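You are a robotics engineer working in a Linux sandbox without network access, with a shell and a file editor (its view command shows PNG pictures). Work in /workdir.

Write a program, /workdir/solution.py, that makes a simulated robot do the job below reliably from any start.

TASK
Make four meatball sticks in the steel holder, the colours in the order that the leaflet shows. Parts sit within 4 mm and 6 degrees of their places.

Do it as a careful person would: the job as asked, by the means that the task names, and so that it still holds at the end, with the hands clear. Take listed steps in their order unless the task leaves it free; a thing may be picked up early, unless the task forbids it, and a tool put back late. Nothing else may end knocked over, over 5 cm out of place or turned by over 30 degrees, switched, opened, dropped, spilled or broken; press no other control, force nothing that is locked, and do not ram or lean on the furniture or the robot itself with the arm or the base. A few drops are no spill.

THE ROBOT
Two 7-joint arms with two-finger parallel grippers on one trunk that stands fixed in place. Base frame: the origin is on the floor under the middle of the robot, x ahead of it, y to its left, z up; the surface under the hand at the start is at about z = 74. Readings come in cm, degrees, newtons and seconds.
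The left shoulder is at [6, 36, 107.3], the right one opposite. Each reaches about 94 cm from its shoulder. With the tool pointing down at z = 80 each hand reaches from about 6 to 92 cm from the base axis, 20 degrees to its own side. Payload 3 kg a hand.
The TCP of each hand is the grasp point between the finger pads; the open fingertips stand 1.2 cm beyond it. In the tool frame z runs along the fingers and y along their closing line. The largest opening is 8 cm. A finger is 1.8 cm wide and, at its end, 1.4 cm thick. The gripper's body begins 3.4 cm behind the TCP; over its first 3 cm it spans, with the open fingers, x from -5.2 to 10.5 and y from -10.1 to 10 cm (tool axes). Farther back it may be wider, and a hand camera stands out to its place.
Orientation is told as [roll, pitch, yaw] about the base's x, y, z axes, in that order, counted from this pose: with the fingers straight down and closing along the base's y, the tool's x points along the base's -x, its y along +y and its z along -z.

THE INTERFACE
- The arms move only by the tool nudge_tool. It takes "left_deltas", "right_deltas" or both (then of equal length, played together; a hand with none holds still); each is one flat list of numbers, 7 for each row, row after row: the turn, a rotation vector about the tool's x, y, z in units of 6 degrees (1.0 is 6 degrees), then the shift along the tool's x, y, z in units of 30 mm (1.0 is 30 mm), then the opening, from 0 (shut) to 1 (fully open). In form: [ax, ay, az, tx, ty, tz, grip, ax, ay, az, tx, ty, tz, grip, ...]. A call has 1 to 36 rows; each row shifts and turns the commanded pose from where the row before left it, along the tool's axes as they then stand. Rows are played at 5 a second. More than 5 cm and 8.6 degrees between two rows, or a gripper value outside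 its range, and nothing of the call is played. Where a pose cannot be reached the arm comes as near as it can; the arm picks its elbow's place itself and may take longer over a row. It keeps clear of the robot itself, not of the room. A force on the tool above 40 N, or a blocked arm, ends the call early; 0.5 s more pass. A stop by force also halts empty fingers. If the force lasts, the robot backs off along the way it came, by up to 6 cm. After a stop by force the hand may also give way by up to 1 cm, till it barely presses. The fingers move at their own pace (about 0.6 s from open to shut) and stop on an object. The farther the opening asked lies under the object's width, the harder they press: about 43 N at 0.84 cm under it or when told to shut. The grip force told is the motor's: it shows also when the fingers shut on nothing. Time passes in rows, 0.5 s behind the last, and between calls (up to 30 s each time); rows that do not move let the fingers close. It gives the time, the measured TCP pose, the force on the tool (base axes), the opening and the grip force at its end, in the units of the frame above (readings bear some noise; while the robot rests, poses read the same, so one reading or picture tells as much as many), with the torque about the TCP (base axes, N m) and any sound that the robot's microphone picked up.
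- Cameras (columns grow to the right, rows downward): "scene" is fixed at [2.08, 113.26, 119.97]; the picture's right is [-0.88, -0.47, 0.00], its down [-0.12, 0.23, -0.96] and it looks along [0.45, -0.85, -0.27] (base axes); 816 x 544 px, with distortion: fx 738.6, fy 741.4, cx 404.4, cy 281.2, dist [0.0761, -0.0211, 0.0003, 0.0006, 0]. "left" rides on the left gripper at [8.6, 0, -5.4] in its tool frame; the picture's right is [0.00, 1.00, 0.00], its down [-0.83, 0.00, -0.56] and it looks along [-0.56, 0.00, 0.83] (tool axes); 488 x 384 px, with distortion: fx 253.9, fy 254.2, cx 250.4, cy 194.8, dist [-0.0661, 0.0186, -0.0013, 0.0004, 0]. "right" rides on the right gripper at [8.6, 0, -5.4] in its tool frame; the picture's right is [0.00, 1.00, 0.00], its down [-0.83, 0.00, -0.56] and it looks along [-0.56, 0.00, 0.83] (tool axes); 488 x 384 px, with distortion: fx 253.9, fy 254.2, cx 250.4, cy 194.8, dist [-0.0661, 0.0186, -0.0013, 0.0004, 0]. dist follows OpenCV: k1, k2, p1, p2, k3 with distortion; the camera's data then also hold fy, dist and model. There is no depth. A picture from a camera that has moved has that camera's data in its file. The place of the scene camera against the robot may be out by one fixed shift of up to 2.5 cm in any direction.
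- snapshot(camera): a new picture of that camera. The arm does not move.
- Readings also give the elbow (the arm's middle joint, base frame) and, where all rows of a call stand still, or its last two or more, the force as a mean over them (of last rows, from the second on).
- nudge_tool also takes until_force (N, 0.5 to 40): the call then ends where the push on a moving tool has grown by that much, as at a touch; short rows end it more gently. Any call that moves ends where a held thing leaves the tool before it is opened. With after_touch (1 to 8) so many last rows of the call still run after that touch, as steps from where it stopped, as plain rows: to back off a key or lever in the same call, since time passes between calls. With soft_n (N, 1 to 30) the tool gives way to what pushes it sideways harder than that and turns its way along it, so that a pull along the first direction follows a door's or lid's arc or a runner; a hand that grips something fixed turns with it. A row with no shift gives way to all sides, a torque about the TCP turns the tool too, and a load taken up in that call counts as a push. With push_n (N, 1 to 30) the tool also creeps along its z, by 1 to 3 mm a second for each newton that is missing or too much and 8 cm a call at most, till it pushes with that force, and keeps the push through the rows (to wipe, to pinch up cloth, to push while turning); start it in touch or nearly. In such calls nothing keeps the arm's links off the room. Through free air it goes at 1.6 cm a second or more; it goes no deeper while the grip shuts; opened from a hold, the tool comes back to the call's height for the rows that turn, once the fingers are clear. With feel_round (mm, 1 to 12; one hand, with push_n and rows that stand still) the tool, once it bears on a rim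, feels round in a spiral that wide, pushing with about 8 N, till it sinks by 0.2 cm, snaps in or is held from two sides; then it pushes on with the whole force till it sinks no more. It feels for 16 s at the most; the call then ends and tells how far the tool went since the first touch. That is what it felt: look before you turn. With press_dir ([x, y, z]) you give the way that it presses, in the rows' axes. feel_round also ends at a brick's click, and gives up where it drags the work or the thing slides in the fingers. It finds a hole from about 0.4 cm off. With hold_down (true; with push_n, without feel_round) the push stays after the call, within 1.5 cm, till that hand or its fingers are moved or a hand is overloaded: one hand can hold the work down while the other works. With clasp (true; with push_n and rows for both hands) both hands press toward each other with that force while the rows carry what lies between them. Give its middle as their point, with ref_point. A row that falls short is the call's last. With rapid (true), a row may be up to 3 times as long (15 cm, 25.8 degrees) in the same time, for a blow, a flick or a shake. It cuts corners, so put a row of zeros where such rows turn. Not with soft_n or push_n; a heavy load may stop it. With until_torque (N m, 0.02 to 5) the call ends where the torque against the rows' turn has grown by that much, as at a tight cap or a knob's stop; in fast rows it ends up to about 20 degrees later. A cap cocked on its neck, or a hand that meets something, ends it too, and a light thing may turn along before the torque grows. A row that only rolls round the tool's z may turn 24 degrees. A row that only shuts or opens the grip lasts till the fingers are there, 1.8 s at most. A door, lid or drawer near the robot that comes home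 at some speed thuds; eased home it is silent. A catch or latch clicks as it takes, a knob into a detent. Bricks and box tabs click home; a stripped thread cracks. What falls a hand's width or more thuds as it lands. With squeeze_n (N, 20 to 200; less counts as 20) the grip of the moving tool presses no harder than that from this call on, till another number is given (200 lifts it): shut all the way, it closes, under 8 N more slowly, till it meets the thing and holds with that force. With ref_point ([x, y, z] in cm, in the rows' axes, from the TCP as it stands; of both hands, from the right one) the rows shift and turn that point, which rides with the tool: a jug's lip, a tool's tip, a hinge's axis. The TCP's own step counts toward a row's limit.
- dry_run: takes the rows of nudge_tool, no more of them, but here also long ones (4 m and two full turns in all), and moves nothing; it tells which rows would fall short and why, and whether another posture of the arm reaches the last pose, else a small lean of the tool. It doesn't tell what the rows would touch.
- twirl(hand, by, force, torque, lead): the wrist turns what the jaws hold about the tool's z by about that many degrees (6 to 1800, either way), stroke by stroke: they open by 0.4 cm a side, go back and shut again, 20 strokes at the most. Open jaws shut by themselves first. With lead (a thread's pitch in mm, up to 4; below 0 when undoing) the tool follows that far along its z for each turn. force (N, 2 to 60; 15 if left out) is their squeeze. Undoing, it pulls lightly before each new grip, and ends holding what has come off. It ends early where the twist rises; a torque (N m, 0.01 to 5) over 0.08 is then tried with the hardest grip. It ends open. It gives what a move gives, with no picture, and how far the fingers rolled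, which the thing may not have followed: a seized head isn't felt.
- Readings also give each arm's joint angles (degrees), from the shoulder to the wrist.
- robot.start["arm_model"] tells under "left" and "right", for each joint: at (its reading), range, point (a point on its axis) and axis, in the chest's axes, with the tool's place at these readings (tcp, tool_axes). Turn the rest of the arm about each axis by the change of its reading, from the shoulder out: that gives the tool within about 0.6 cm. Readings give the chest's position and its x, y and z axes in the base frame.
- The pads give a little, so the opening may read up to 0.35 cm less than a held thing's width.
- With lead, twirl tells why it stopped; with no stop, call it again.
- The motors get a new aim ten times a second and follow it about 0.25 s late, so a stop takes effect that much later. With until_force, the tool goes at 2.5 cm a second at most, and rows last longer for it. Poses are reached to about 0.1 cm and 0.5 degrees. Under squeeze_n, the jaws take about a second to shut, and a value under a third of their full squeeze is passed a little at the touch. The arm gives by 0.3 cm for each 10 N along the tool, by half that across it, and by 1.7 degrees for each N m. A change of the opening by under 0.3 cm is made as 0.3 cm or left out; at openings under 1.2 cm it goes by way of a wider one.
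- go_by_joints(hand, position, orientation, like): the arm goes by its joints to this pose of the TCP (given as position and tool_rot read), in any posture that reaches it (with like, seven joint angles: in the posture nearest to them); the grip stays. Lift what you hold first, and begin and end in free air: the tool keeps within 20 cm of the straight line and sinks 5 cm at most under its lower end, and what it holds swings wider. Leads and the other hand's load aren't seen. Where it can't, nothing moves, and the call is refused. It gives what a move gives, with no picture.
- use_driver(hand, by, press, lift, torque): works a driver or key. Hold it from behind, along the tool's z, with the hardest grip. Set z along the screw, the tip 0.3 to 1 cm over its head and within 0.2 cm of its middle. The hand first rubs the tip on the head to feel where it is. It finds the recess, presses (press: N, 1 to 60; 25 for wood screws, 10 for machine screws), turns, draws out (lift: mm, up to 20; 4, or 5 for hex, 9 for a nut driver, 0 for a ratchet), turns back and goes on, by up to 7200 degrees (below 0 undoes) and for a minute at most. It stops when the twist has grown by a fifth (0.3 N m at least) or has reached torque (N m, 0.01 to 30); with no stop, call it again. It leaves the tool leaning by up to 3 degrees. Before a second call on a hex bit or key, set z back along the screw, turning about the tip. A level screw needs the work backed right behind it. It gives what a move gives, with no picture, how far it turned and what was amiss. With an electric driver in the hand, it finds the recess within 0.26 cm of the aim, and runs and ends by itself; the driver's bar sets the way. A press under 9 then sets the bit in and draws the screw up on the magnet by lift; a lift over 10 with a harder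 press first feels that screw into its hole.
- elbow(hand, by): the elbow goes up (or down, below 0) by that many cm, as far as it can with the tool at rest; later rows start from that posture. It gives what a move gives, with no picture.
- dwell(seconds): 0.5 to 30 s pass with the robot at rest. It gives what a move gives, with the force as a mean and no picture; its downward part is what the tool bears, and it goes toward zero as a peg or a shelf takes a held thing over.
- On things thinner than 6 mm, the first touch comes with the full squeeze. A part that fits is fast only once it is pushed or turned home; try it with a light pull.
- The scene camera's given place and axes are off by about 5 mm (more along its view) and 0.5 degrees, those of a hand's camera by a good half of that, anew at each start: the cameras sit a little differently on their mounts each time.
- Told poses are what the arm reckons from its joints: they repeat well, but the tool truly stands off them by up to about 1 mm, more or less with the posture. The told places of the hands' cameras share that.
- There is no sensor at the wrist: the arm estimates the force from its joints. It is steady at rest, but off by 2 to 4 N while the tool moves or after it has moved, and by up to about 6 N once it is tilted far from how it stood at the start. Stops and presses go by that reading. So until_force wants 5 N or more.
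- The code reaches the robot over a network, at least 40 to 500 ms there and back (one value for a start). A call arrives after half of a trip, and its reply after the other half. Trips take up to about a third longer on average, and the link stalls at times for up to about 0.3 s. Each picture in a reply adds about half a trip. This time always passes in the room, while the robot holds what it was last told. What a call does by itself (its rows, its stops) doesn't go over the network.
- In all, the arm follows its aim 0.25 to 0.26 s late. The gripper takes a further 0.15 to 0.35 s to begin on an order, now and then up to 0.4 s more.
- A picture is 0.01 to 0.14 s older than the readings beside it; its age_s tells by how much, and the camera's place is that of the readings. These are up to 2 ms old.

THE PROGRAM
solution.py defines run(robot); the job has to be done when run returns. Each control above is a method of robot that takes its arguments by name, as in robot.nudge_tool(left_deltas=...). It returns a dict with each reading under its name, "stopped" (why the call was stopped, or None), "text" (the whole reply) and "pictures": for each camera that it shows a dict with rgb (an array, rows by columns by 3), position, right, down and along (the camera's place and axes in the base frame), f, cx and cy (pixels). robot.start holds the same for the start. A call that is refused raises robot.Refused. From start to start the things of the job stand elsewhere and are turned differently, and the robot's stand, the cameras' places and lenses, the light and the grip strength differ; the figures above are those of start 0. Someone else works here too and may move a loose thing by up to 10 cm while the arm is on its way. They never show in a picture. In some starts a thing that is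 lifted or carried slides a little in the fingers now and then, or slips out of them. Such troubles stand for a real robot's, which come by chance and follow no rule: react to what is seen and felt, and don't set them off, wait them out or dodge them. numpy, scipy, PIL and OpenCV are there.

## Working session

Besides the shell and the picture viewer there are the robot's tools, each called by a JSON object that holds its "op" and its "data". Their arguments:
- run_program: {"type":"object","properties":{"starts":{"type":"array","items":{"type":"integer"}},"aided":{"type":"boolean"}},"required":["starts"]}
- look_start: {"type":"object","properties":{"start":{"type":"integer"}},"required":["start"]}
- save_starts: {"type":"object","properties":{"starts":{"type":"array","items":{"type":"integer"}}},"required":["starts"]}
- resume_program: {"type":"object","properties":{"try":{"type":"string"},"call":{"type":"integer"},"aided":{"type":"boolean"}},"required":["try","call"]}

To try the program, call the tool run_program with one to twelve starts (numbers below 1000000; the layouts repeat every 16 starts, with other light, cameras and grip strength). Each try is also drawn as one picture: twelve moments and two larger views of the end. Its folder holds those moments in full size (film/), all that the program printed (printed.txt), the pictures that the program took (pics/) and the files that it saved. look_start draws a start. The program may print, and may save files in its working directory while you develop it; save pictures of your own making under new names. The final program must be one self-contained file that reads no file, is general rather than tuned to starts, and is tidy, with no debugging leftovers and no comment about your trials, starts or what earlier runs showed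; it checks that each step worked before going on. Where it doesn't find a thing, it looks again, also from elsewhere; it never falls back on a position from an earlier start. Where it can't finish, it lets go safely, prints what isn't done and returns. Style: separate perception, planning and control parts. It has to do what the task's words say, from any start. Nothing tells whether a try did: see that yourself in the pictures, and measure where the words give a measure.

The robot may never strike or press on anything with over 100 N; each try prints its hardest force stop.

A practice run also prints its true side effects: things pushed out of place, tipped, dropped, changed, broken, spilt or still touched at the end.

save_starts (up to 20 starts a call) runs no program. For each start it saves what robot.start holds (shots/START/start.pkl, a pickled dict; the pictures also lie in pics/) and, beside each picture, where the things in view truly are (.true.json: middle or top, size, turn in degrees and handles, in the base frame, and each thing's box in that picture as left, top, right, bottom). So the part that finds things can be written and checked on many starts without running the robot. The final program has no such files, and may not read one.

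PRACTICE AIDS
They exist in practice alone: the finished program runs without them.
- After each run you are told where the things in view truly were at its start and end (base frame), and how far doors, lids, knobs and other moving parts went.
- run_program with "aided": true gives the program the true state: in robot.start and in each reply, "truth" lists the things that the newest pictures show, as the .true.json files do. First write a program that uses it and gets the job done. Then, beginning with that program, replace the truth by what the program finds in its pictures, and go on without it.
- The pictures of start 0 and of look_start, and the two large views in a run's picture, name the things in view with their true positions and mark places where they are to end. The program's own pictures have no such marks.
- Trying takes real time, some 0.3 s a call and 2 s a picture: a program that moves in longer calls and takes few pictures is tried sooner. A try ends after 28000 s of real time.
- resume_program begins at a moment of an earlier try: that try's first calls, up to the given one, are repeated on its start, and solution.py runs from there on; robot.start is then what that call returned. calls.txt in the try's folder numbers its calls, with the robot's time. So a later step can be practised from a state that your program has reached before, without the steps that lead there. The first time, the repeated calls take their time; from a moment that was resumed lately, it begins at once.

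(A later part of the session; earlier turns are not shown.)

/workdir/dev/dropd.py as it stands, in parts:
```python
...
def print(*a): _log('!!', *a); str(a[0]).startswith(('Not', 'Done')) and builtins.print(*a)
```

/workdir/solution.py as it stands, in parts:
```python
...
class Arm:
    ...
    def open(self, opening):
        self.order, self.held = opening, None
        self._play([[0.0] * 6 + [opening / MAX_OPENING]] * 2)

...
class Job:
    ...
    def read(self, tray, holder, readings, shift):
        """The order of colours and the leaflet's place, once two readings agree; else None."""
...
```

{"op": "run_program", "data": {"starts": [200,201,202,203,204,205,206,207,208,209,210,211], "aided": false}}

```text
start 200: the program ran to its end; ended at 517 s after 416 calls; force stops 0; side effects: none; picture: runs/023_start200/film.png
truly, at the start (base frame, cm): bamboo stick middle [71.9, 9.3, 81.9], turned -90.0 degrees; bamboo stick middle [71.9, 3.3, 81.9], turned -90.0 degrees; bamboo stick middle [71.5, -2.7, 81.9], turned -90.0 degrees; bamboo stick middle [71.4, -9.3, 81.9], turned -90.0 degrees; pierced black meatball middle [56.7, -27.5, 76.1], turned -90.0 degrees; pierced fish ball middle [67.2, -7.1, 76.1], turned -10.0 degrees; pierced prawn ball middle [47.6, 18.8, 75.2], turned 95.0 degrees; pierced black meatball middle [55.4, 38.8, 75.2], turned -112.0 degrees; pierced fish ball middle [72.0, 36.5, 75.2], turned -81.0 degrees; pierced prawn ball middle [65.9, 29.4, 76.1], turned -99.0 degrees; pierced black meatball middle [54.1, -20.4, 76.1], turned 57.0 degrees; pierced prawn ball middle [59.6, -36.9, 75.2], turned 118.0 degrees; pierced prawn ball middle [53.5, 16.1, 76.1], turned 28.0 degrees; pierced black meatball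 middle [61.6, -20.5, 76.1], turned -126.0 degrees; pierced fish ball middle [80.7, 32.8, 75.2], turned 171.0 degrees; pierced fish ball middle [70.6, -17.5, 76.1], turned -100.0 degrees
truly, at the end (base frame, cm): bamboo stick middle [60.7, 9.7, 83.3], turned -91.0 degrees; bamboo stick middle [60.7, 3.2, 83.3], turned -87.0 degrees; bamboo stick middle [60.7, -3.2, 83.3], turned -89.0 degrees; bamboo stick middle [60.7, -9.7, 83.3], turned -90.0 degrees; pierced black meatball middle [60.6, -9.7, 80.5], turned -90.0 degrees; pierced fish ball middle [60.8, -3.2, 85.4], turned 170.0 degrees; pierced prawn ball middle [60.7, 3.2, 83.0], turned 95.0 degrees; pierced black meatball middle [60.7, 9.7, 80.5], turned -113.0 degrees; pierced fish ball middle [60.6, 3.2, 80.5], turned 9.0 degrees; pierced prawn ball middle [60.6, 9.8, 85.4], turned -10.0 degrees; pierced black meatball middle [60.7, 3.2, 85.4], turned 57.0 degrees; pierced prawn ball middle [60.7, -9.6, 83.0], turned -166.0 degrees; pierced prawn ball middle [60.7, -3.2, 80.5], turned 27.0 degrees; pierced black meatball middle [60.7, -3.1, 83.0], turned -79.0 degrees; pierced fish ball middle [60.6, 9.7, 83.0], turned 170.0 degrees; pierced fish ball middle [60.7, -9.7, 85.4], turned -101.0 degrees
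a fish ball is not where it was
Done: four meatball sticks stand in the holder.

start 201: the program ran to its end; ended at 653 s after 460 calls; force stops 0; side effects: none; picture: runs/023_start201/film.png
truly, at the start (base frame, cm): bamboo stick middle [76.9, -5.7, 81.9], turned -90.0 degrees; bamboo stick middle [76.9, -11.7, 81.9], turned -90.0 degrees; bamboo stick middle [76.5, -17.7, 81.9], turned -90.0 degrees; bamboo stick middle [76.4, -24.3, 81.9], turned -90.0 degrees; pierced black meatball middle [61.7, -42.5, 76.1], turned -90.0 degrees; pierced fish ball middle [82.1, -51.1, 75.2], turned 48.0 degrees; pierced prawn ball middle [58.5, 3.3, 76.1], turned 67.0 degrees; pierced black meatball middle [47.1, 13.2, 75.2], turned -90.0 degrees; pierced fish ball middle [86.6, 18.7, 75.2], turned -167.0 degrees; pierced prawn ball middle [67.7, 9.9, 76.1], turned 57.0 degrees; pierced black meatball middle [54.1, -43.5, 75.3], turned 87.0 degrees; pierced prawn ball middle [76.8, -34.9, 76.1], turned 177.0 degrees; pierced prawn ball middle [45.2, -4.8, 75.2], turned -128.0 degrees; pierced black meatball middle [66.1, -51.5, 75.2], turned -123.0 degrees; pierced fish ball middle [73.2, -3.2, 76.1], turned -16.0 degrees; pierced fish ball middle [87.0, -43.9, 75.2], turned 171.0 degrees
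truly, at the end (base frame, cm): bamboo stick middle [65.7, -5.3, 83.3], turned -66.0 degrees; bamboo stick middle [65.7, -11.7, 83.3], turned -89.0 degrees; bamboo stick middle [65.7, -18.2, 83.3], turned -89.0 degrees; bamboo stick middle [65.7, -24.7, 83.3], turned -82.0 degrees; pierced black meatball middle [65.7, -18.3, 83.0], turned -90.0 degrees; pierced fish ball middle [65.8, -18.2, 85.4], turned 93.0 degrees; pierced prawn ball middle [65.8, -11.7, 83.0], turned -26.0 degrees; pierced black meatball middle [65.6, -5.2, 80.5], turned -90.0 degrees; pierced fish ball middle [65.7, -5.3, 83.0], turned -156.0 degrees; pierced prawn ball middle [65.7, -5.3, 85.4], turned 59.0 degrees; pierced black meatball middle [65.7, -11.7, 85.4], turned 115.0 degrees; pierced prawn ball middle [65.6, -24.7, 83.0], turned 158.0 degrees; pierced prawn ball middle [65.7, -18.2, 80.5], turned -124.0 degrees; pierced black meatball middle [65.7, -24.8, 80.5], turned -28.0 degrees; pierced fish ball middle [65.7, -11.6, 80.5], turned 19.0 degrees; pierced fish ball middle [65.6, -24.7, 85.4], turned -159.0 degrees
a part slipped out of the right hand
the fingers did not get hold of a part
Done: four meatball sticks stand in the holder.

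start 202: the program ran to its end; ended at 570 s after 415 calls; force stops 0; side effects: none; picture: runs/023_start202/film.png
truly, at the start (base frame, cm): bamboo stick middle [76.9, 4.3, 81.9], turned -90.0 degrees; bamboo stick middle [76.9, -1.7, 81.9], turned -90.0 degrees; bamboo stick middle [76.5, -7.7, 81.9], turned -90.0 degrees; bamboo stick middle [76.4, -14.3, 81.9], turned -90.0 degrees; pierced black meatball middle [60.9, -33.5, 76.1], turned -44.0 degrees; pierced fish ball middle [70.4, -33.7, 76.1], turned 59.0 degrees; pierced prawn ball middle [68.4, 15.2, 76.1], turned -177.0 degrees; pierced black meatball middle [65.4, 21.5, 76.1], turned -123.0 degrees; pierced fish ball middle [76.8, 11.0, 76.1], turned 119.0 degrees; pierced prawn ball middle [69.4, 26.6, 76.1], turned -86.0 degrees; pierced black meatball middle [58.7, -25.2, 76.1], turned 23.0 degrees; pierced prawn ball middle [67.8, -41.8, 75.2], turned -156.0 degrees; pierced prawn ball middle [47.8, 8.2, 75.2], turned 103.0 degrees; pierced black meatball middle [86.7, -31.1, 75.2], turned 159.0 degrees; pierced fish ball middle [78.9, 17.8, 76.1], turned -128.0 degrees; pierced fish ball middle [77.7, -34.1, 76.1], turned -56.0 degrees
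truly, at the end (base frame, cm): bamboo stick middle [65.7, 4.8, 83.3], turned -72.0 degrees; bamboo stick middle [65.7, -1.8, 83.3], turned -45.0 degrees; bamboo stick middle [65.7, -8.2, 83.3], turned -90.0 degrees; bamboo stick middle [65.7, -14.8, 83.3], turned -90.0 degrees; pierced black meatball middle [65.7, -14.7, 80.5], turned -14.0 degrees; pierced fish ball middle [65.7, -8.3, 85.4], turned 134.0 degrees; pierced prawn ball middle [65.7, -1.8, 83.0], turned 154.0 degrees; pierced black meatball middle [65.6, 4.8, 80.5], turned -124.0 degrees; pierced fish ball middle [65.7, -1.7, 80.5], turned 118.0 degrees; pierced prawn ball middle [65.7, 4.7, 85.4], turned -86.0 degrees; pierced black meatball middle [65.8, -1.7, 85.4], turned 23.0 degrees; pierced prawn ball middle [65.6, -14.8, 83.0], turned -80.0 degrees; pierced prawn ball middle [65.8, -8.2, 80.5], turned 103.0 degrees; pierced black meatball middle [65.8, -8.2, 83.0], turned 114.0 degrees; pierced fish ball middle [65.7, 4.7, 83.0], turned -128.0 degrees; pierced fish ball middle [65.7, -14.8, 85.4], turned -102.0 degrees
Done: four meatball sticks stand in the holder.

start 203: the program ran to its end; ended at 557 s after 438 calls; force stops 0; side effects: none; picture: runs/023_start203/film.png
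truly, at the start (base frame, cm): bamboo stick middle [77.0, -5.7, 81.9], turned -90.0 degrees; bamboo stick middle [77.0, -11.7, 81.9], turned -90.0 degrees; bamboo stick middle [76.4, -17.7, 81.9], turned -90.0 degrees; bamboo stick middle [76.4, -24.2, 81.9], turned -90.0 degrees; pierced black meatball middle [58.1, -37.2, 76.2], turned 140.0 degrees; pierced fish ball middle [80.3, -23.9, 76.1], turned 171.0 degrees; pierced prawn ball middle [48.8, -3.6, 75.2], turned 166.0 degrees; pierced black meatball middle [59.3, 11.4, 76.1], turned -47.0 degrees; pierced fish ball middle [75.3, 22.5, 75.2], turned -134.0 degrees; pierced prawn ball middle [66.6, 11.8, 76.1], turned -149.0 degrees; pierced black meatball middle [62.7, -36.3, 76.1], turned 88.0 degrees; pierced prawn ball middle [72.2, -51.3, 75.2], turned 40.0 degrees; pierced prawn ball middle [68.3, 2.3, 76.1], turned -40.0 degrees; pierced black meatball middle [74.8, -35.7, 76.1], turned 89.0 degrees; pierced fish ball middle [71.8, -11.7, 76.1], turned -93.0 degrees; pierced fish ball middle [78.6, -40.6, 76.1], turned 159.0 degrees
truly, at the end (base frame, cm): bamboo stick middle [65.7, -5.2, 83.3], turned -68.0 degrees; bamboo stick middle [65.6, -11.7, 83.3], turned -94.0 degrees; bamboo stick middle [65.6, -18.2, 83.3], turned -90.0 degrees; bamboo stick middle [65.6, -24.7, 83.3], turned -90.0 degrees; pierced black meatball middle [65.6, -18.2, 83.0], turned -129.0 degrees; pierced fish ball middle [65.6, -18.1, 85.4], turned 171.0 degrees; pierced prawn ball middle [65.6, -18.2, 80.5], turned 165.0 degrees; pierced black meatball middle [65.6, -5.2, 80.5], turned -46.0 degrees; pierced fish ball middle [65.6, -5.2, 83.0], turned -73.0 degrees; pierced prawn ball middle [65.6, -5.2, 85.4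], turned -151.0 degrees; pierced black meatball middle [65.6, -24.7, 80.5], turned 59.0 degrees; pierced prawn ball middle [65.5, -24.7, 83.0], turned 130.0 degrees; pierced prawn ball middle [65.5, -11.7, 83.0], turned -145.0 degrees; pierced black meatball middle [65.5, -11.6, 85.4], turned 105.0 degrees; pierced fish ball middle [65.6, -11.7, 80.5], turned -147.0 degrees; pierced fish ball middle [65.5, -24.6, 85.4], turned 158.0 degrees
a fish ball is not where it was
a fish ball is not where it was
Done: four meatball sticks stand in the holder.

start 204: the program ran to its end; ended at 693 s after 482 calls; force stops 0; side effects: none; picture: runs/023_start204/film.png
truly, at the start (base frame, cm): bamboo stick middle [72.0, -0.7, 81.9], turned -90.0 degrees; bamboo stick middle [72.0, -6.7, 81.9], turned -90.0 degrees; bamboo stick middle [71.4, -12.7, 81.9], turned -90.0 degrees; bamboo stick middle [71.4, -19.3, 81.9], turned -90.0 degrees; pierced black meatball middle [53.3, -37.4, 76.1], turned 35.0 degrees; pierced fish ball middle [64.1, -46.3, 75.2], turned 176.0 degrees; pierced prawn ball middle [46.0, 5.5, 75.2], turned 177.0 degrees; pierced black meatball middle [51.9, 28.2, 75.2], turned 160.0 degrees; pierced fish ball middle [81.6, 17.4, 75.2], turned -158.0 degrees; pierced prawn ball middle [63.7, 21.3, 76.1], turned 101.0 degrees; pierced black meatball middle [56.7, -30.0, 76.1], turned -90.0 degrees; pierced prawn ball middle [73.2, -26.7, 76.1], turned 21.0 degrees; pierced prawn ball middle [59.3, 12.4, 76.1], turned -73.0 degrees; pierced black meatball middle [66.9, -32.9, 76.1], turned -50.0 degrees; pierced fish ball middle [72.2, 9.5, 76.1], turned -59.0 degrees; pierced fish ball middle [82.2, -41.2, 75.2], turned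 -159.0 degrees
truly, at the end (base frame, cm): bamboo stick middle [60.7, -0.3, 83.3], turned -90.0 degrees; bamboo stick middle [60.7, -6.7, 83.3], turned -90.0 degrees; bamboo stick middle [60.7, -13.4, 83.3], turned -106.0 degrees; bamboo stick middle [60.7, -19.9, 83.3], turned -90.0 degrees; pierced black meatball middle [60.6, -19.9, 80.5], turned 114.0 degrees; pierced fish ball middle [60.8, -19.8, 85.4], turned -94.0 degrees; pierced prawn ball middle [60.7, -13.3, 80.5], turned 177.0 degrees; pierced black meatball middle [60.6, -0.3, 80.5], turned 158.0 degrees; pierced fish ball middle [60.6, -0.3, 83.0], turned -142.0 degrees; pierced prawn ball middle [60.6, -0.3, 85.4], turned 103.0 degrees; pierced black meatball middle [60.6, -6.8, 85.4], turned -118.0 degrees; pierced prawn ball middle [60.7, -19.9, 83.0], turned 23.0 degrees; pierced prawn ball middle [60.7, -6.7, 83.0], turned -44.0 degrees; pierced black meatball middle [60.7, -13.4, 83.0], turned -61.0 degrees; pierced fish ball middle [60.6, -6.7, 80.5], turned -59.0 degrees; pierced fish ball middle [60.7, -13.5, 85.4], turned -157.0 degrees
a part slipped out of the left hand
Done: four meatball sticks stand in the holder.

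start 205: the program ran to its end; ended at 549 s after 408 calls; force stops 0; side effects: none; picture: runs/023_start205/film.png
truly, at the start (base frame, cm): bamboo stick middle [71.9, -5.7, 81.9], turned -90.0 degrees; bamboo stick middle [71.9, -11.7, 81.9], turned -90.0 degrees; bamboo stick middle [71.5, -17.7, 81.9], turned -90.0 degrees; bamboo stick middle [71.4, -24.3, 81.9], turned -90.0 degrees; pierced black meatball middle [53.1, -39.7, 76.1], turned -29.0 degrees; pierced fish ball middle [74.5, -38.6, 76.1], turned 20.0 degrees; pierced prawn ball middle [64.2, 5.0, 76.1], turned -90.0 degrees; pierced black meatball middle [45.6, 12.2, 75.2], turned -14.0 degrees; pierced fish ball middle [68.2, -11.7, 76.1], turned 117.0 degrees; pierced prawn ball middle [64.2, 12.5, 76.1], turned -90.0 degrees; pierced black meatball middle [56.7, -35.0, 76.1], turned -90.0 degrees; pierced prawn ball middle [65.3, -43.8, 76.1], turned 72.0 degrees; pierced prawn ball middle [48.5, -2.1, 75.2], turned 93.0 degrees; pierced black meatball middle [70.7, -30.3, 76.1], turned 94.0 degrees; pierced fish ball middle [72.5, 4.0, 76.1], turned -106.0 degrees; pierced fish ball middle [63.0, -50.0, 75.2], turned -167.0 degrees
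truly, at the end (base frame, cm): bamboo stick middle [60.7, -5.3, 83.3], turned -91.0 degrees; bamboo stick middle [60.6, -11.8, 83.3], turned -90.0 degrees; bamboo stick middle [60.7, -18.3, 83.3], turned -89.0 degrees; bamboo stick middle [60.6, -24.8, 83.3], turned -90.0 degrees; pierced black meatball middle [60.6, -24.8, 80.5], turned 62.0 degrees; pierced fish ball middle [60.8, -18.3, 85.4], turned 21.0 degrees; pierced prawn ball middle [60.7, -11.8, 83.0], turned -110.0 degrees; pierced black meatball middle [60.7, -5.2, 80.5], turned -16.0 degrees; pierced fish ball middle [60.7, -11.7, 80.5], turned -70.0 degrees; pierced prawn ball middle [60.7, -5.2, 85.4], turned -45.0 degrees; pierced black meatball middle [60.7, -18.2, 83.0], turned -119.0 degrees; pierced prawn ball middle [60.6, -24.7, 83.0], turned 158.0 degrees; pierced prawn ball middle [60.6, -18.3, 80.5], turned 93.0 degrees; pierced black meatball middle [60.5, -11.8, 85.4], turned 61.0 degrees; pierced fish ball middle [60.8, -5.3, 83.0], turned -107.0 degrees; pierced fish ball middle [60.6, -24.8, 85.4], turned -76.0 degrees
Done: four meatball sticks stand in the holder.

start 206: the program ran to its end; ended at 550 s after 458 calls; force stops 0; side effects: none; picture: runs/023_start206/film.png
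truly, at the start (base frame, cm): bamboo stick middle [72.0, 4.3, 81.9], turned -90.0 degrees; bamboo stick middle [72.0, -1.7, 81.9], turned -90.0 degrees; bamboo stick middle [72.0, -7.7, 81.9], turned -90.0 degrees; bamboo stick middle [71.4, -14.2, 81.9], turned -90.0 degrees; pierced black meatball middle [54.0, -32.0, 76.1], turned 118.0 degrees; pierced fish ball middle [80.5, -41.0, 75.2], turned -157.0 degrees; pierced prawn ball middle [53.1, 5.4, 76.2], turned 53.0 degrees; pierced black meatball middle [57.1, 20.7, 76.1], turned 11.0 degrees; pierced fish ball middle [79.2, 29.0, 75.2], turned -51.0 degrees; pierced prawn ball middle [62.6, 23.5, 76.1], turned 35.0 degrees; pierced black meatball middle [53.9, -26.3, 76.1], turned 102.0 degrees; pierced prawn ball middle [71.8, -19.9, 76.1], turned -92.0 degrees; pierced prawn ball middle [49.0, -14.4, 75.3], turned 66.0 degrees; pierced black meatball middle [79.5, -31.4, 75.2], turned 14.0 degrees; pierced fish ball middle [70.7, 20.3, 76.1], turned 26.0 degrees; pierced fish ball middle [59.3, -22.7, 76.1], turned -148.0 degrees
truly, at the end (base frame, cm): bamboo stick middle [60.7, 4.7, 83.3], turned -91.0 degrees; bamboo stick middle [60.6, -1.8, 83.3], turned -90.0 degrees; bamboo stick middle [60.5, -8.2, 83.3], turned -75.0 degrees; bamboo stick middle [60.6, -14.7, 83.3], turned -91.0 degrees; pierced black meatball middle [60.6, -14.7, 80.5], turned 119.0 degrees; pierced fish ball middle [60.6, -14.8, 85.4], turned -157.0 degrees; pierced prawn ball middle [60.7, 4.8, 85.4], turned 113.0 degrees; pierced black meatball middle [60.7, 4.7, 80.5], turned 11.0 degrees; pierced fish ball middle [60.7, 4.8, 83.0], turned -52.0 degrees; pierced prawn ball middle [60.6, -1.7, 83.0], turned 111.0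 degrees; pierced black meatball middle [60.5, -1.8, 85.4], turned 103.0 degrees; pierced prawn ball middle [60.6, -14.7, 83.0], turned -93.0 degrees; pierced prawn ball middle [60.6, -8.3, 80.5], turned 69.0 degrees; pierced black meatball middle [60.6, -8.2, 83.0], turned 14.0 degrees; pierced fish ball middle [60.6, -1.8, 80.5], turned 26.0 degrees; pierced fish ball middle [60.4, -8.2, 85.4], turned 137.0 degrees
a prawn ball is not where it was
Done: four meatball sticks stand in the holder.

start 207: the program ran to its end; ended at 535 s after 434 calls; force stops 0; side effects: none; picture: runs/023_start207/film.png
truly, at the start (base frame, cm): bamboo stick middle [71.9, -0.7, 81.9], turned -90.0 degrees; bamboo stick middle [71.9, -6.7, 81.9], turned -90.0 degrees; bamboo stick middle [71.5, -12.7, 81.9], turned -90.0 degrees; bamboo stick middle [71.4, -19.3, 81.9], turned -90.0 degrees; pierced black meatball middle [57.7, -37.8, 76.1], turned 147.0 degrees; pierced fish ball middle [74.3, -35.0, 76.1], turned -27.0 degrees; pierced prawn ball middle [46.3, 0.2, 75.2], turned -122.0 degrees; pierced black meatball middle [60.0, 14.6, 76.1], turned 2.0 degrees; pierced fish ball middle [79.7, 19.1, 75.2], turned -46.0 degrees; pierced prawn ball middle [64.1, 21.3, 76.1], turned -67.0 degrees; pierced black meatball middle [56.7, -30.0, 76.1], turned -90.0 degrees; pierced prawn ball middle [67.3, -44.8, 75.2], turned -20.0 degrees; pierced prawn ball middle [63.6, 7.0, 76.1], turned 13.0 degrees; pierced black meatball middle [73.3, -46.9, 75.3], turned 51.0 degrees; pierced fish ball middle [82.1, 13.0, 75.2], turned -70.0 degrees; pierced fish ball middle [69.2, -24.3, 76.1], turned -45.0 degrees
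truly, at the end (base frame, cm): bamboo stick middle [60.6, -0.3, 83.3], turned -90.0 degrees; bamboo stick middle [60.7, -6.8, 83.3], turned -90.0 degrees; bamboo stick middle [60.7, -13.3, 83.3], turned -91.0 degrees; bamboo stick middle [60.7, -19.8, 83.3], turned -88.0 degrees; pierced black meatball middle [60.8, -19.8, 80.5], turned 87.0 degrees; pierced fish ball middle [60.7, -19.8, 85.4], turned -24.0 degrees; pierced prawn ball middle [60.7, -13.3, 80.5], turned -121.0 degrees; pierced black meatball middle [60.7, -0.3, 80.5], turned 0.0 degrees; pierced fish ball middle [60.6, -0.2, 83.0], turned -45.0 degrees; pierced prawn ball middle [60.6, -0.3, 85.4], turned -67.0 degrees; pierced black meatball middle [60.6, -13.4, 83.0], turned -106.0 degrees; pierced prawn ball middle [60.6, -19.8, 83.0], turned 70.0 degrees; pierced prawn ball middle [60.7, -6.9, 83.0], turned -19.0 degrees; pierced black meatball middle [60.7, -6.9, 85.4], turned 116.0 degrees; pierced fish ball middle [60.7, -6.8, 80.5], turned -56.0 degrees; pierced fish ball middle [60.7, -13.3, 85.4], turned -45.0 degrees
the fingers did not get hold of a part
a black meatball is not where it was
Done: four meatball sticks stand in the holder.

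start 208: the program ran to its end; ended at 553 s after 438 calls; force stops 0; side effects: none; picture: runs/023_start208/film.png
truly, at the start (base frame, cm): bamboo stick middle [76.9, 9.3, 81.9], turned -90.0 degrees; bamboo stick middle [76.9, 3.3, 81.9], turned -90.0 degrees; bamboo stick middle [76.5, -2.7, 81.9], turned -90.0 degrees; bamboo stick middle [76.4, -9.2, 81.9], turned -90.0 degrees; pierced black meatball middle [61.7, -27.5, 76.1], turned -90.0 degrees; pierced fish ball middle [74.0, -23.7, 76.1], turned -54.0 degrees; pierced prawn ball middle [67.2, 17.7, 76.1], turned -48.0 degrees; pierced black meatball middle [52.6, 26.3, 75.2], turned -97.0 degrees; pierced fish ball middle [85.3, 32.1, 75.2], turned -165.0 degrees; pierced prawn ball middle [67.2, 27.8, 76.1], turned 69.0 degrees; pierced black meatball middle [58.9, -21.2, 76.1], turned 116.0 degrees; pierced prawn ball middle [85.2, -32.2, 75.2], turned 106.0 degrees; pierced prawn ball middle [46.5, 12.0, 75.2], turned 32.0 degrees; pierced black meatball middle [79.2, -22.3, 76.1], turned 108.0 degrees; pierced fish ball middle [71.9, 37.0, 75.2], turned -72.0 degrees; pierced fish ball middle [64.2, -35.8, 75.2], turned 38.0 degrees
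truly, at the end (base frame, cm): bamboo stick middle [65.7, 9.7, 83.3], turned -89.0 degrees; bamboo stick middle [65.7, 3.2, 83.3], turned -63.0 degrees; bamboo stick middle [65.7, -3.2, 83.3], turned -92.0 degrees; bamboo stick middle [65.7, -9.8, 83.3], turned -91.0 degrees; pierced black meatball middle [65.6, -9.8, 80.5], turned -90.0 degrees; pierced fish ball middle [65.6, 3.2, 80.5], turned -51.0 degrees; pierced prawn ball middle [65.7, 3.2, 83.0], turned -93.0 degrees; pierced black meatball middle [65.6, 9.8, 80.5], turned 83.0 degrees; pierced fish ball middle [65.7, -3.3, 85.4], turned -163.0 degrees; pierced prawn ball middle [65.7, 9.8, 85.4], turned 129.0 degrees; pierced black meatball middle [65.7, 3.2, 85.4], turned 114.0 degrees; pierced prawn ball middle [65.7, -9.9, 83.0], turned 107.0 degrees; pierced prawn ball middle [65.6, -3.3, 80.5], turned 32.0 degrees; pierced black meatball middle [65.6, -3.3, 83.0], turned 112.0 degrees; pierced fish ball middle [65.7, 9.7, 83.0], turned 3.0 degrees; pierced fish ball middle [65.6, -9.8, 85.4], turned 129.0 degrees
a black meatball is not where it was
Done: four meatball sticks stand in the holder.

start 209: the program ran to its end; ended at 618 s after 490 calls; force stops 0; side effects: none; picture: runs/023_start209/film.png
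truly, at the start (base frame, cm): bamboo stick middle [72.0, 9.3, 81.9], turned -90.0 degrees; bamboo stick middle [72.0, 3.3, 81.9], turned -90.0 degrees; bamboo stick middle [71.5, -2.7, 81.9], turned -90.0 degrees; bamboo stick middle [71.5, -9.3, 81.9], turned -90.0 degrees; pierced black meatball middle [55.9, -22.4, 76.1], turned -119.0 degrees; pierced fish ball middle [59.7, -36.9, 75.2], turned 117.0 degrees; pierced prawn ball middle [48.5, 11.6, 75.3], turned 116.0 degrees; pierced black meatball middle [47.6, 27.6, 75.2], turned -101.0 degrees; pierced fish ball middle [67.7, 36.1, 75.3], turned 173.0 degrees; pierced prawn ball middle [62.7, 29.4, 76.1], turned 37.0 degrees; pierced black meatball middle [49.7, -28.0, 75.2], turned -7.0 degrees; pierced prawn ball middle [80.4, -27.4, 75.2], turned 138.0 degrees; pierced prawn ball middle [43.9, 10.7, 75.2], turned 10.0 degrees; pierced black meatball middle [67.4, -10.5, 76.1], turned -104.0 degrees; pierced fish ball middle [74.4, 38.3, 75.2], turned 95.0 degrees; pierced fish ball middle [69.5, -22.4, 76.1], turned -22.0 degrees
truly, at the end (base frame, cm): bamboo stick middle [60.7, 9.7, 83.3], turned -85.0 degrees; bamboo stick middle [60.7, 3.2, 83.3], turned -86.0 degrees; bamboo stick middle [60.7, -3.2, 83.3], turned -95.0 degrees; bamboo stick middle [60.7, -9.7, 83.3], turned -87.0 degrees; pierced black meatball middle [60.6, -3.2, 83.0], turned -118.0 degrees; pierced fish ball middle [60.7, -9.8, 85.4], turned -168.0 degrees; pierced prawn ball middle [60.6, 3.2, 83.0], turned 65.0 degrees; pierced black meatball middle [60.6, 9.8, 80.5], turned -101.0 degrees; pierced fish ball middle [60.6, 3.2, 80.5], turned 113.0 degrees; pierced prawn ball middle [60.6, 9.7, 85.4], turned 127.0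 degrees; pierced black meatball middle [60.8, -9.8, 80.5], turned -7.0 degrees; pierced prawn ball middle [60.7, -9.7, 83.0], turned 139.0 degrees; pierced prawn ball middle [60.7, -3.2, 80.5], turned 11.0 degrees; pierced black meatball middle [60.6, 3.2, 85.4], turned 75.0 degrees; pierced fish ball middle [60.7, 9.8, 83.0], turned 95.0 degrees; pierced fish ball middle [60.7, -3.2, 85.4], turned -22.0 degrees
Done: four meatball sticks stand in the holder.

start 210: the program ran to its end; ended at 525 s after 428 calls; force stops 0; side effects: none; picture: runs/023_start210/film.png
truly, at the start (base frame, cm): bamboo stick middle [81.9, 14.3, 81.9], turned -90.0 degrees; bamboo stick middle [81.9, 8.3, 81.9], turned -90.0 degrees; bamboo stick middle [81.5, 2.3, 81.9], turned -90.0 degrees; bamboo stick middle [81.4, -4.2, 81.9], turned -90.0 degrees; pierced black meatball middle [66.7, -22.5, 76.1], turned -90.0 degrees; pierced fish ball middle [90.5, -26.6, 75.2], turned 5.0 degrees; pierced prawn ball middle [51.5, 16.5, 75.2], turned -124.0 degrees; pierced black meatball middle [67.8, 41.9, 75.2], turned -177.0 degrees; pierced fish ball middle [80.1, 29.6, 76.1], turned -31.0 degrees; pierced prawn ball middle [74.2, 32.5, 76.1], turned -90.0 degrees; pierced black meatball middle [67.5, -17.8, 76.1], turned 66.0 degrees; pierced prawn ball middle [82.6, -23.8, 76.1], turned 128.0 degrees; pierced prawn ball middle [67.9, 22.7, 76.1], turned -147.0 degrees; pierced black meatball middle [77.3, -19.4, 76.1], turned 77.0 degrees; pierced fish ball middle [83.6, 36.3, 76.1], turned -175.0 degrees; pierced fish ball middle [77.7, -31.6, 75.2], turned 100.0 degrees
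truly, at the end (base frame, cm): bamboo stick middle [70.7, 14.8, 83.3], turned -73.0 degrees; bamboo stick middle [70.7, 8.3, 83.3], turned -42.0 degrees; bamboo stick middle [70.6, 1.8, 83.3], turned -81.0 degrees; bamboo stick middle [70.7, -4.7, 83.3], turned -77.0 degrees; pierced black meatball middle [70.6, -4.7, 80.5], turned -119.0 degrees; pierced fish ball middle [70.5, 1.9, 85.4], turned -126.0 degrees; pierced prawn ball middle [70.6, 1.8, 80.5], turned -91.0 degrees; pierced black meatball middle [70.7, 14.8, 80.5], turned 111.0 degrees; pierced fish ball middle [70.7, 8.2, 80.5], turned -31.0 degrees; pierced prawn ball middle [70.6, 14.7, 85.4], turned -21.0 degrees; pierced black meatball middle [70.7, 8.3, 85.4], turned 67.0 degrees; pierced prawn ball middle [70.7, -4.8, 83.0], turned 114.0 degrees; pierced prawn ball middle [70.6, 8.3, 83.0], turned 139.0 degrees; pierced black meatball middle [70.6, 1.9, 83.0], turned 106.0 degrees; pierced fish ball middle [70.7, 14.7, 83.0], turned -166.0 degrees; pierced fish ball middle [70.6, -4.7, 85.4], turned 23.0 degrees
Done: four meatball sticks stand in the holder.

start 211: the program ran to its end; ended at 472 s after 411 calls; force stops 0; side effects: none; picture: runs/023_start211/film.png
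truly, at the start (base frame, cm): bamboo stick middle [71.9, 14.3, 81.9], turned -90.0 degrees; bamboo stick middle [71.9, 8.3, 81.9], turned -90.0 degrees; bamboo stick middle [71.5, 2.3, 81.9], turned -90.0 degrees; bamboo stick middle [71.4, -4.2, 81.9], turned -90.0 degrees; pierced black meatball middle [54.4, -21.4, 76.1], turned 83.0 degrees; pierced fish ball middle [62.2, -20.0, 76.1], turned -156.0 degrees; pierced prawn ball middle [39.5, 14.9, 75.2], turned -68.0 degrees; pierced black meatball middle [45.4, 31.6, 75.2], turned -50.0 degrees; pierced fish ball middle [80.7, 38.6, 75.2], turned 155.0 degrees; pierced prawn ball middle [61.6, 33.0, 76.1], turned -130.0 degrees; pierced black meatball middle [54.0, -15.5, 76.1], turned -15.0 degrees; pierced prawn ball middle [66.5, -31.0, 75.2], turned -32.0 degrees; pierced prawn ball middle [48.2, 16.1, 75.2], turned 162.0 degrees; pierced black meatball middle [82.0, -27.9, 75.2], turned 158.0 degrees; pierced fish ball middle [69.0, 42.0, 75.2], turned -149.0 degrees; pierced fish ball middle [71.1, -10.3, 76.1], turned 12.0 degrees
truly, at the end (base frame, cm): bamboo stick middle [60.7, 14.8, 83.3], turned -91.0 degrees; bamboo stick middle [60.7, 8.3, 83.3], turned -67.0 degrees; bamboo stick middle [60.7, 1.8, 83.3], turned -91.0 degrees; bamboo stick middle [60.7, -4.7, 83.3], turned -86.0 degrees; pierced black meatball middle [60.7, 1.8, 83.0], turned 82.0 degrees; pierced fish ball middle [60.8, -4.7, 85.4], turned -158.0 degrees; pierced prawn ball middle [60.7, 1.8, 80.5], turned -65.0 degrees; pierced black meatball middle [60.7, 14.8, 80.5], turned -50.0 degrees; pierced fish ball middle [60.8, 8.3, 80.5], turned 158.0 degrees; pierced prawn ball middle [60.7, 14.8, 85.4], turned 169.0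 degrees; pierced black meatball middle [60.7, 8.3, 85.4], turned -17.0 degrees; pierced prawn ball middle [60.7, -4.7, 83.0], turned 58.0 degrees; pierced prawn ball middle [60.7, 8.4, 83.0], turned 157.0 degrees; pierced black meatball middle [60.6, -4.8, 80.5], turned 99.0 degrees; pierced fish ball middle [60.8, 14.8, 83.0], turned -73.0 degrees; pierced fish ball middle [60.6, 1.7, 85.4], turned 12.0 degrees
Done: four meatball sticks stand in the holder.
```

```bash
cd /workdir && cp solution.py /tmp/solution_final_a.py && cat > dev/judge.py <<'EOF'
import numpy as np
SH={0:(0,0),1:(-5,0),2:(5,5),3:(-5,5),4:(-5,5),5:(5,0),6:(-5,-10),12:(-5,-10),15:(-5,-10),7:(-5,-5),14:(-5,-5),8:(-5,0),9:(0,-15),11:(0,-15),10:(0,-5),13:(-5,-15)}
KIND="SSSSBFPBFPBPPBFF"
WANT=["BFP","FPB","PBF","BPF"]
def judge(start,text):
    p=np.array(text.replace(";"," ").split(),float).reshape(16,3)
    dx,dy=SH[start%16]; ys=np.array([9.75,3.25,-3.25,-9.75])+dy; zs=np.array([80.5,82.95,85.4])
    got=[["-"]*3 for _ in range(4)]; st=set(); worst=0
    for k,q in zip(KIND,p):
        i=np.abs(ys-q[1]).argmin()
        if k=="S": st.add(i); z=83.3
        else: j=np.abs(zs-q[2]).argmin(); got[i][j]=k; z=zs[j]
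        worst=max(worst,np.linalg.norm(q-[65.65+dx,ys[i],z]))
    got=["".join(g) for g in got]
    print(start,got,"OK" if got==WANT and len(st)==4 and worst<=0.4 else "FAIL","worst %.1f mm"%(10*worst))
EOF
python - <<'EOF'
exec(open('/workdir/dev/judge.py').read())
judge(200,"60.7 9.7 83.3;60.7 3.2 83.3;60.7 -3.2 83.3;60.7 -9.7 83.3;60.6 -9.7 80.5;60.8 -3.2 85.4;60.7 3.2 83.0;60.7 9.7 80.5;60.6 3.2 80.5;60.6 9.8 85.4;60.7 3.2 85.4;60.7 -9.6 83.0;60.7 -3.2 80.5;60.7 -3.1 83.0;60.6 9.7 83.0;60.7 -9.7 85.4")
judge(201,"65.7 -5.3 83.3;65.7 -11.7 83.3;65.7 -18.2 83.3;65.7 -24.7 83.3;65.7 -18.3 83.0;65.8 -18.2 85.4;65.8 -11.7 83.0;65.6 -5.2 80.5;65.7 -5.3 83.0;65.7 -5.3 85.4;65.7 -11.7 85.4;65.6 -24.7 83.0;65.7 -18.2 80.5;65.7 -24.8 80.5;65.7 -11.6 80.5;65.6 -24.7 85.4")
judge(202,"65.7 4.8 83.3;65.7 -1.8 83.3;65.7 -8.2 83.3;65.7 -14.8 83.3;65.7 -14.7 80.5;65.7 -8.3 85.4;65.7 -1.8 83.0;65.6 4.8 80.5;65.7 -1.7 80.5;65.7 4.7 85.4;65.8 -1.7 85.4;65.6 -14.8 83.0;65.8 -8.2 80.5;65.8 -8.2 83.0;65.7 4.7 83.0;65.7 -14.8 85.4")
judge(203,"65.7 -5.2 83.3;65.6 -11.7 83.3;65.6 -18.2 83.3;65.6 -24.7 83.3;65.6 -18.2 83.0;65.6 -18.1 85.4;65.6 -18.2 80.5;65.6 -5.2 80.5;65.6 -5.2 83.0;65.6 -5.2 85.4;65.6 -24.7 80.5;65.5 -24.7 83.0;65.5 -11.7 83.0;65.5 -11.6 85.4;65.6 -11.7 80.5;65.5 -24.6 85.4")
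judge(204,"60.7 -0.3 83.3;60.7 -6.7 83.3;60.7 -13.4 83.3;60.7 -19.9 83.3;60.6 -19.9 80.5;60.8 -19.8 85.4;60.7 -13.3 80.5;60.6 -0.3 80.5;60.6 -0.3 83.0;60.6 -0.3 85.4;60.6 -6.8 85.4;60.7 -19.9 83.0;60.7 -6.7 83.0;60.7 -13.4 83.0;60.6 -6.7 80.5;60.7 -13.5 85.4")
judge(205,"60.7 -5.3 83.3;60.6 -11.8 83.3;60.7 -18.3 83.3;60.6 -24.8 83.3;60.6 -24.8 80.5;60.8 -18.3 85.4;60.7 -11.8 83.0;60.7 -5.2 80.5;60.7 -11.7 80.5;60.7 -5.2 85.4;60.7 -18.2 83.0;60.6 -24.7 83.0;60.6 -18.3 80.5;60.5 -11.8 85.4;60.8 -5.3 83.0;60.6 -24.8 85.4")
judge(206,"60.7 4.7 83.3;60.6 -1.8 83.3;60.5 -8.2 83.3;60.6 -14.7 83.3;60.6 -14.7 80.5;60.6 -14.8 85.4;60.7 4.8 85.4;60.7 4.7 80.5;60.7 4.8 83.0;60.6 -1.7 83.0;60.5 -1.8 85.4;60.6 -14.7 83.0;60.6 -8.3 80.5;60.6 -8.2 83.0;60.6 -1.8 80.5;60.4 -8.2 85.4")
judge(207,"60.6 -0.3 83.3;60.7 -6.8 83.3;60.7 -13.3 83.3;60.7 -19.8 83.3;60.8 -19.8 80.5;60.7 -19.8 85.4;60.7 -13.3 80.5;60.7 -0.3 80.5;60.6 -0.2 83.0;60.6 -0.3 85.4;60.6 -13.4 83.0;60.6 -19.8 83.0;60.7 -6.9 83.0;60.7 -6.9 85.4;60.7 -6.8 80.5;60.7 -13.3 85.4")
judge(208,"65.7 9.7 83.3;65.7 3.2 83.3;65.7 -3.2 83.3;65.7 -9.8 83.3;65.6 -9.8 80.5;65.6 3.2 80.5;65.7 3.2 83.0;65.6 9.8 80.5;65.7 -3.3 85.4;65.7 9.8 85.4;65.7 3.2 85.4;65.7 -9.9 83.0;65.6 -3.3 80.5;65.6 -3.3 83.0;65.7 9.7 83.0;65.6 -9.8 85.4")
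judge(209,"60.7 9.7 83.3;60.7 3.2 83.3;60.7 -3.2 83.3;60.7 -9.7 83.3;60.6 -3.2 83.0;60.7 -9.8 85.4;60.6 3.2 83.0;60.6 9.8 80.5;60.6 3.2 80.5;60.6 9.7 85.4;60.8 -9.8 80.5;60.7 -9.7 83.0;60.7 -3.2 80.5;60.6 3.2 85.4;60.7 9.8 83.0;60.7 -3.2 85.4")
judge(210,"70.7 14.8 83.3;70.7 8.3 83.3;70.6 1.8 83.3;70.7 -4.7 83.3;70.6 -4.7 80.5;70.5 1.9 85.4;70.6 1.8 80.5;70.7 14.8 80.5;70.7 8.2 80.5;70.6 14.7 85.4;70.7 8.3 85.4;70.7 -4.8 83.0;70.6 8.3 83.0;70.6 1.9 83.0;70.7 14.7 83.0;70.6 -4.7 85.4")
judge(211,"60.7 14.8 83.3;60.7 8.3 83.3;60.7 1.8 83.3;60.7 -4.7 83.3;60.7 1.8 83.0;60.8 -4.7 85.4;60.7 1.8 80.5;60.7 14.8 80.5;60.8 8.3 80.5;60.7 14.8 85.4;60.7 8.3 85.4;60.7 -4.7 83.0;60.7 8.4 83.0;60.6 -4.8 80.5;60.8 14.8 83.0;60.6 1.7 85.4")
EOF
```

```text
200 ['BFP', 'FPB', 'PBF', 'BPF'] OK worst 1.7 mm
201 ['BFP', 'FPB', 'PBF', 'BPF'] OK worst 1.7 mm
202 ['BFP', 'FPB', 'PBF', 'BPF'] OK worst 1.7 mm
203 ['BFP', 'FPB', 'PBF', 'BPF'] OK worst 2.1 mm
204 ['BFP', 'FPB', 'PBF', 'BPF'] OK worst 2.5 mm
205 ['BFP', 'FPB', 'PBF', 'BPF'] OK worst 1.7 mm
206 ['BFP', 'FPB', 'PBF', 'BPF'] OK worst 2.5 mm
207 ['BFP', 'FPB', 'PBF', 'BPF'] OK worst 1.7 mm
208 ['BFP', 'FPB', 'PBF', 'BPF'] OK worst 1.7 mm
209 ['BFP', 'FPB', 'PBF', 'BPF'] OK worst 1.6 mm
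210 ['BFP', 'FPB', 'PBF', 'BPF'] OK worst 2.1 mm
211 ['BFP', 'FPB', 'PBF', 'BPF'] OK worst 1.7 mm
```

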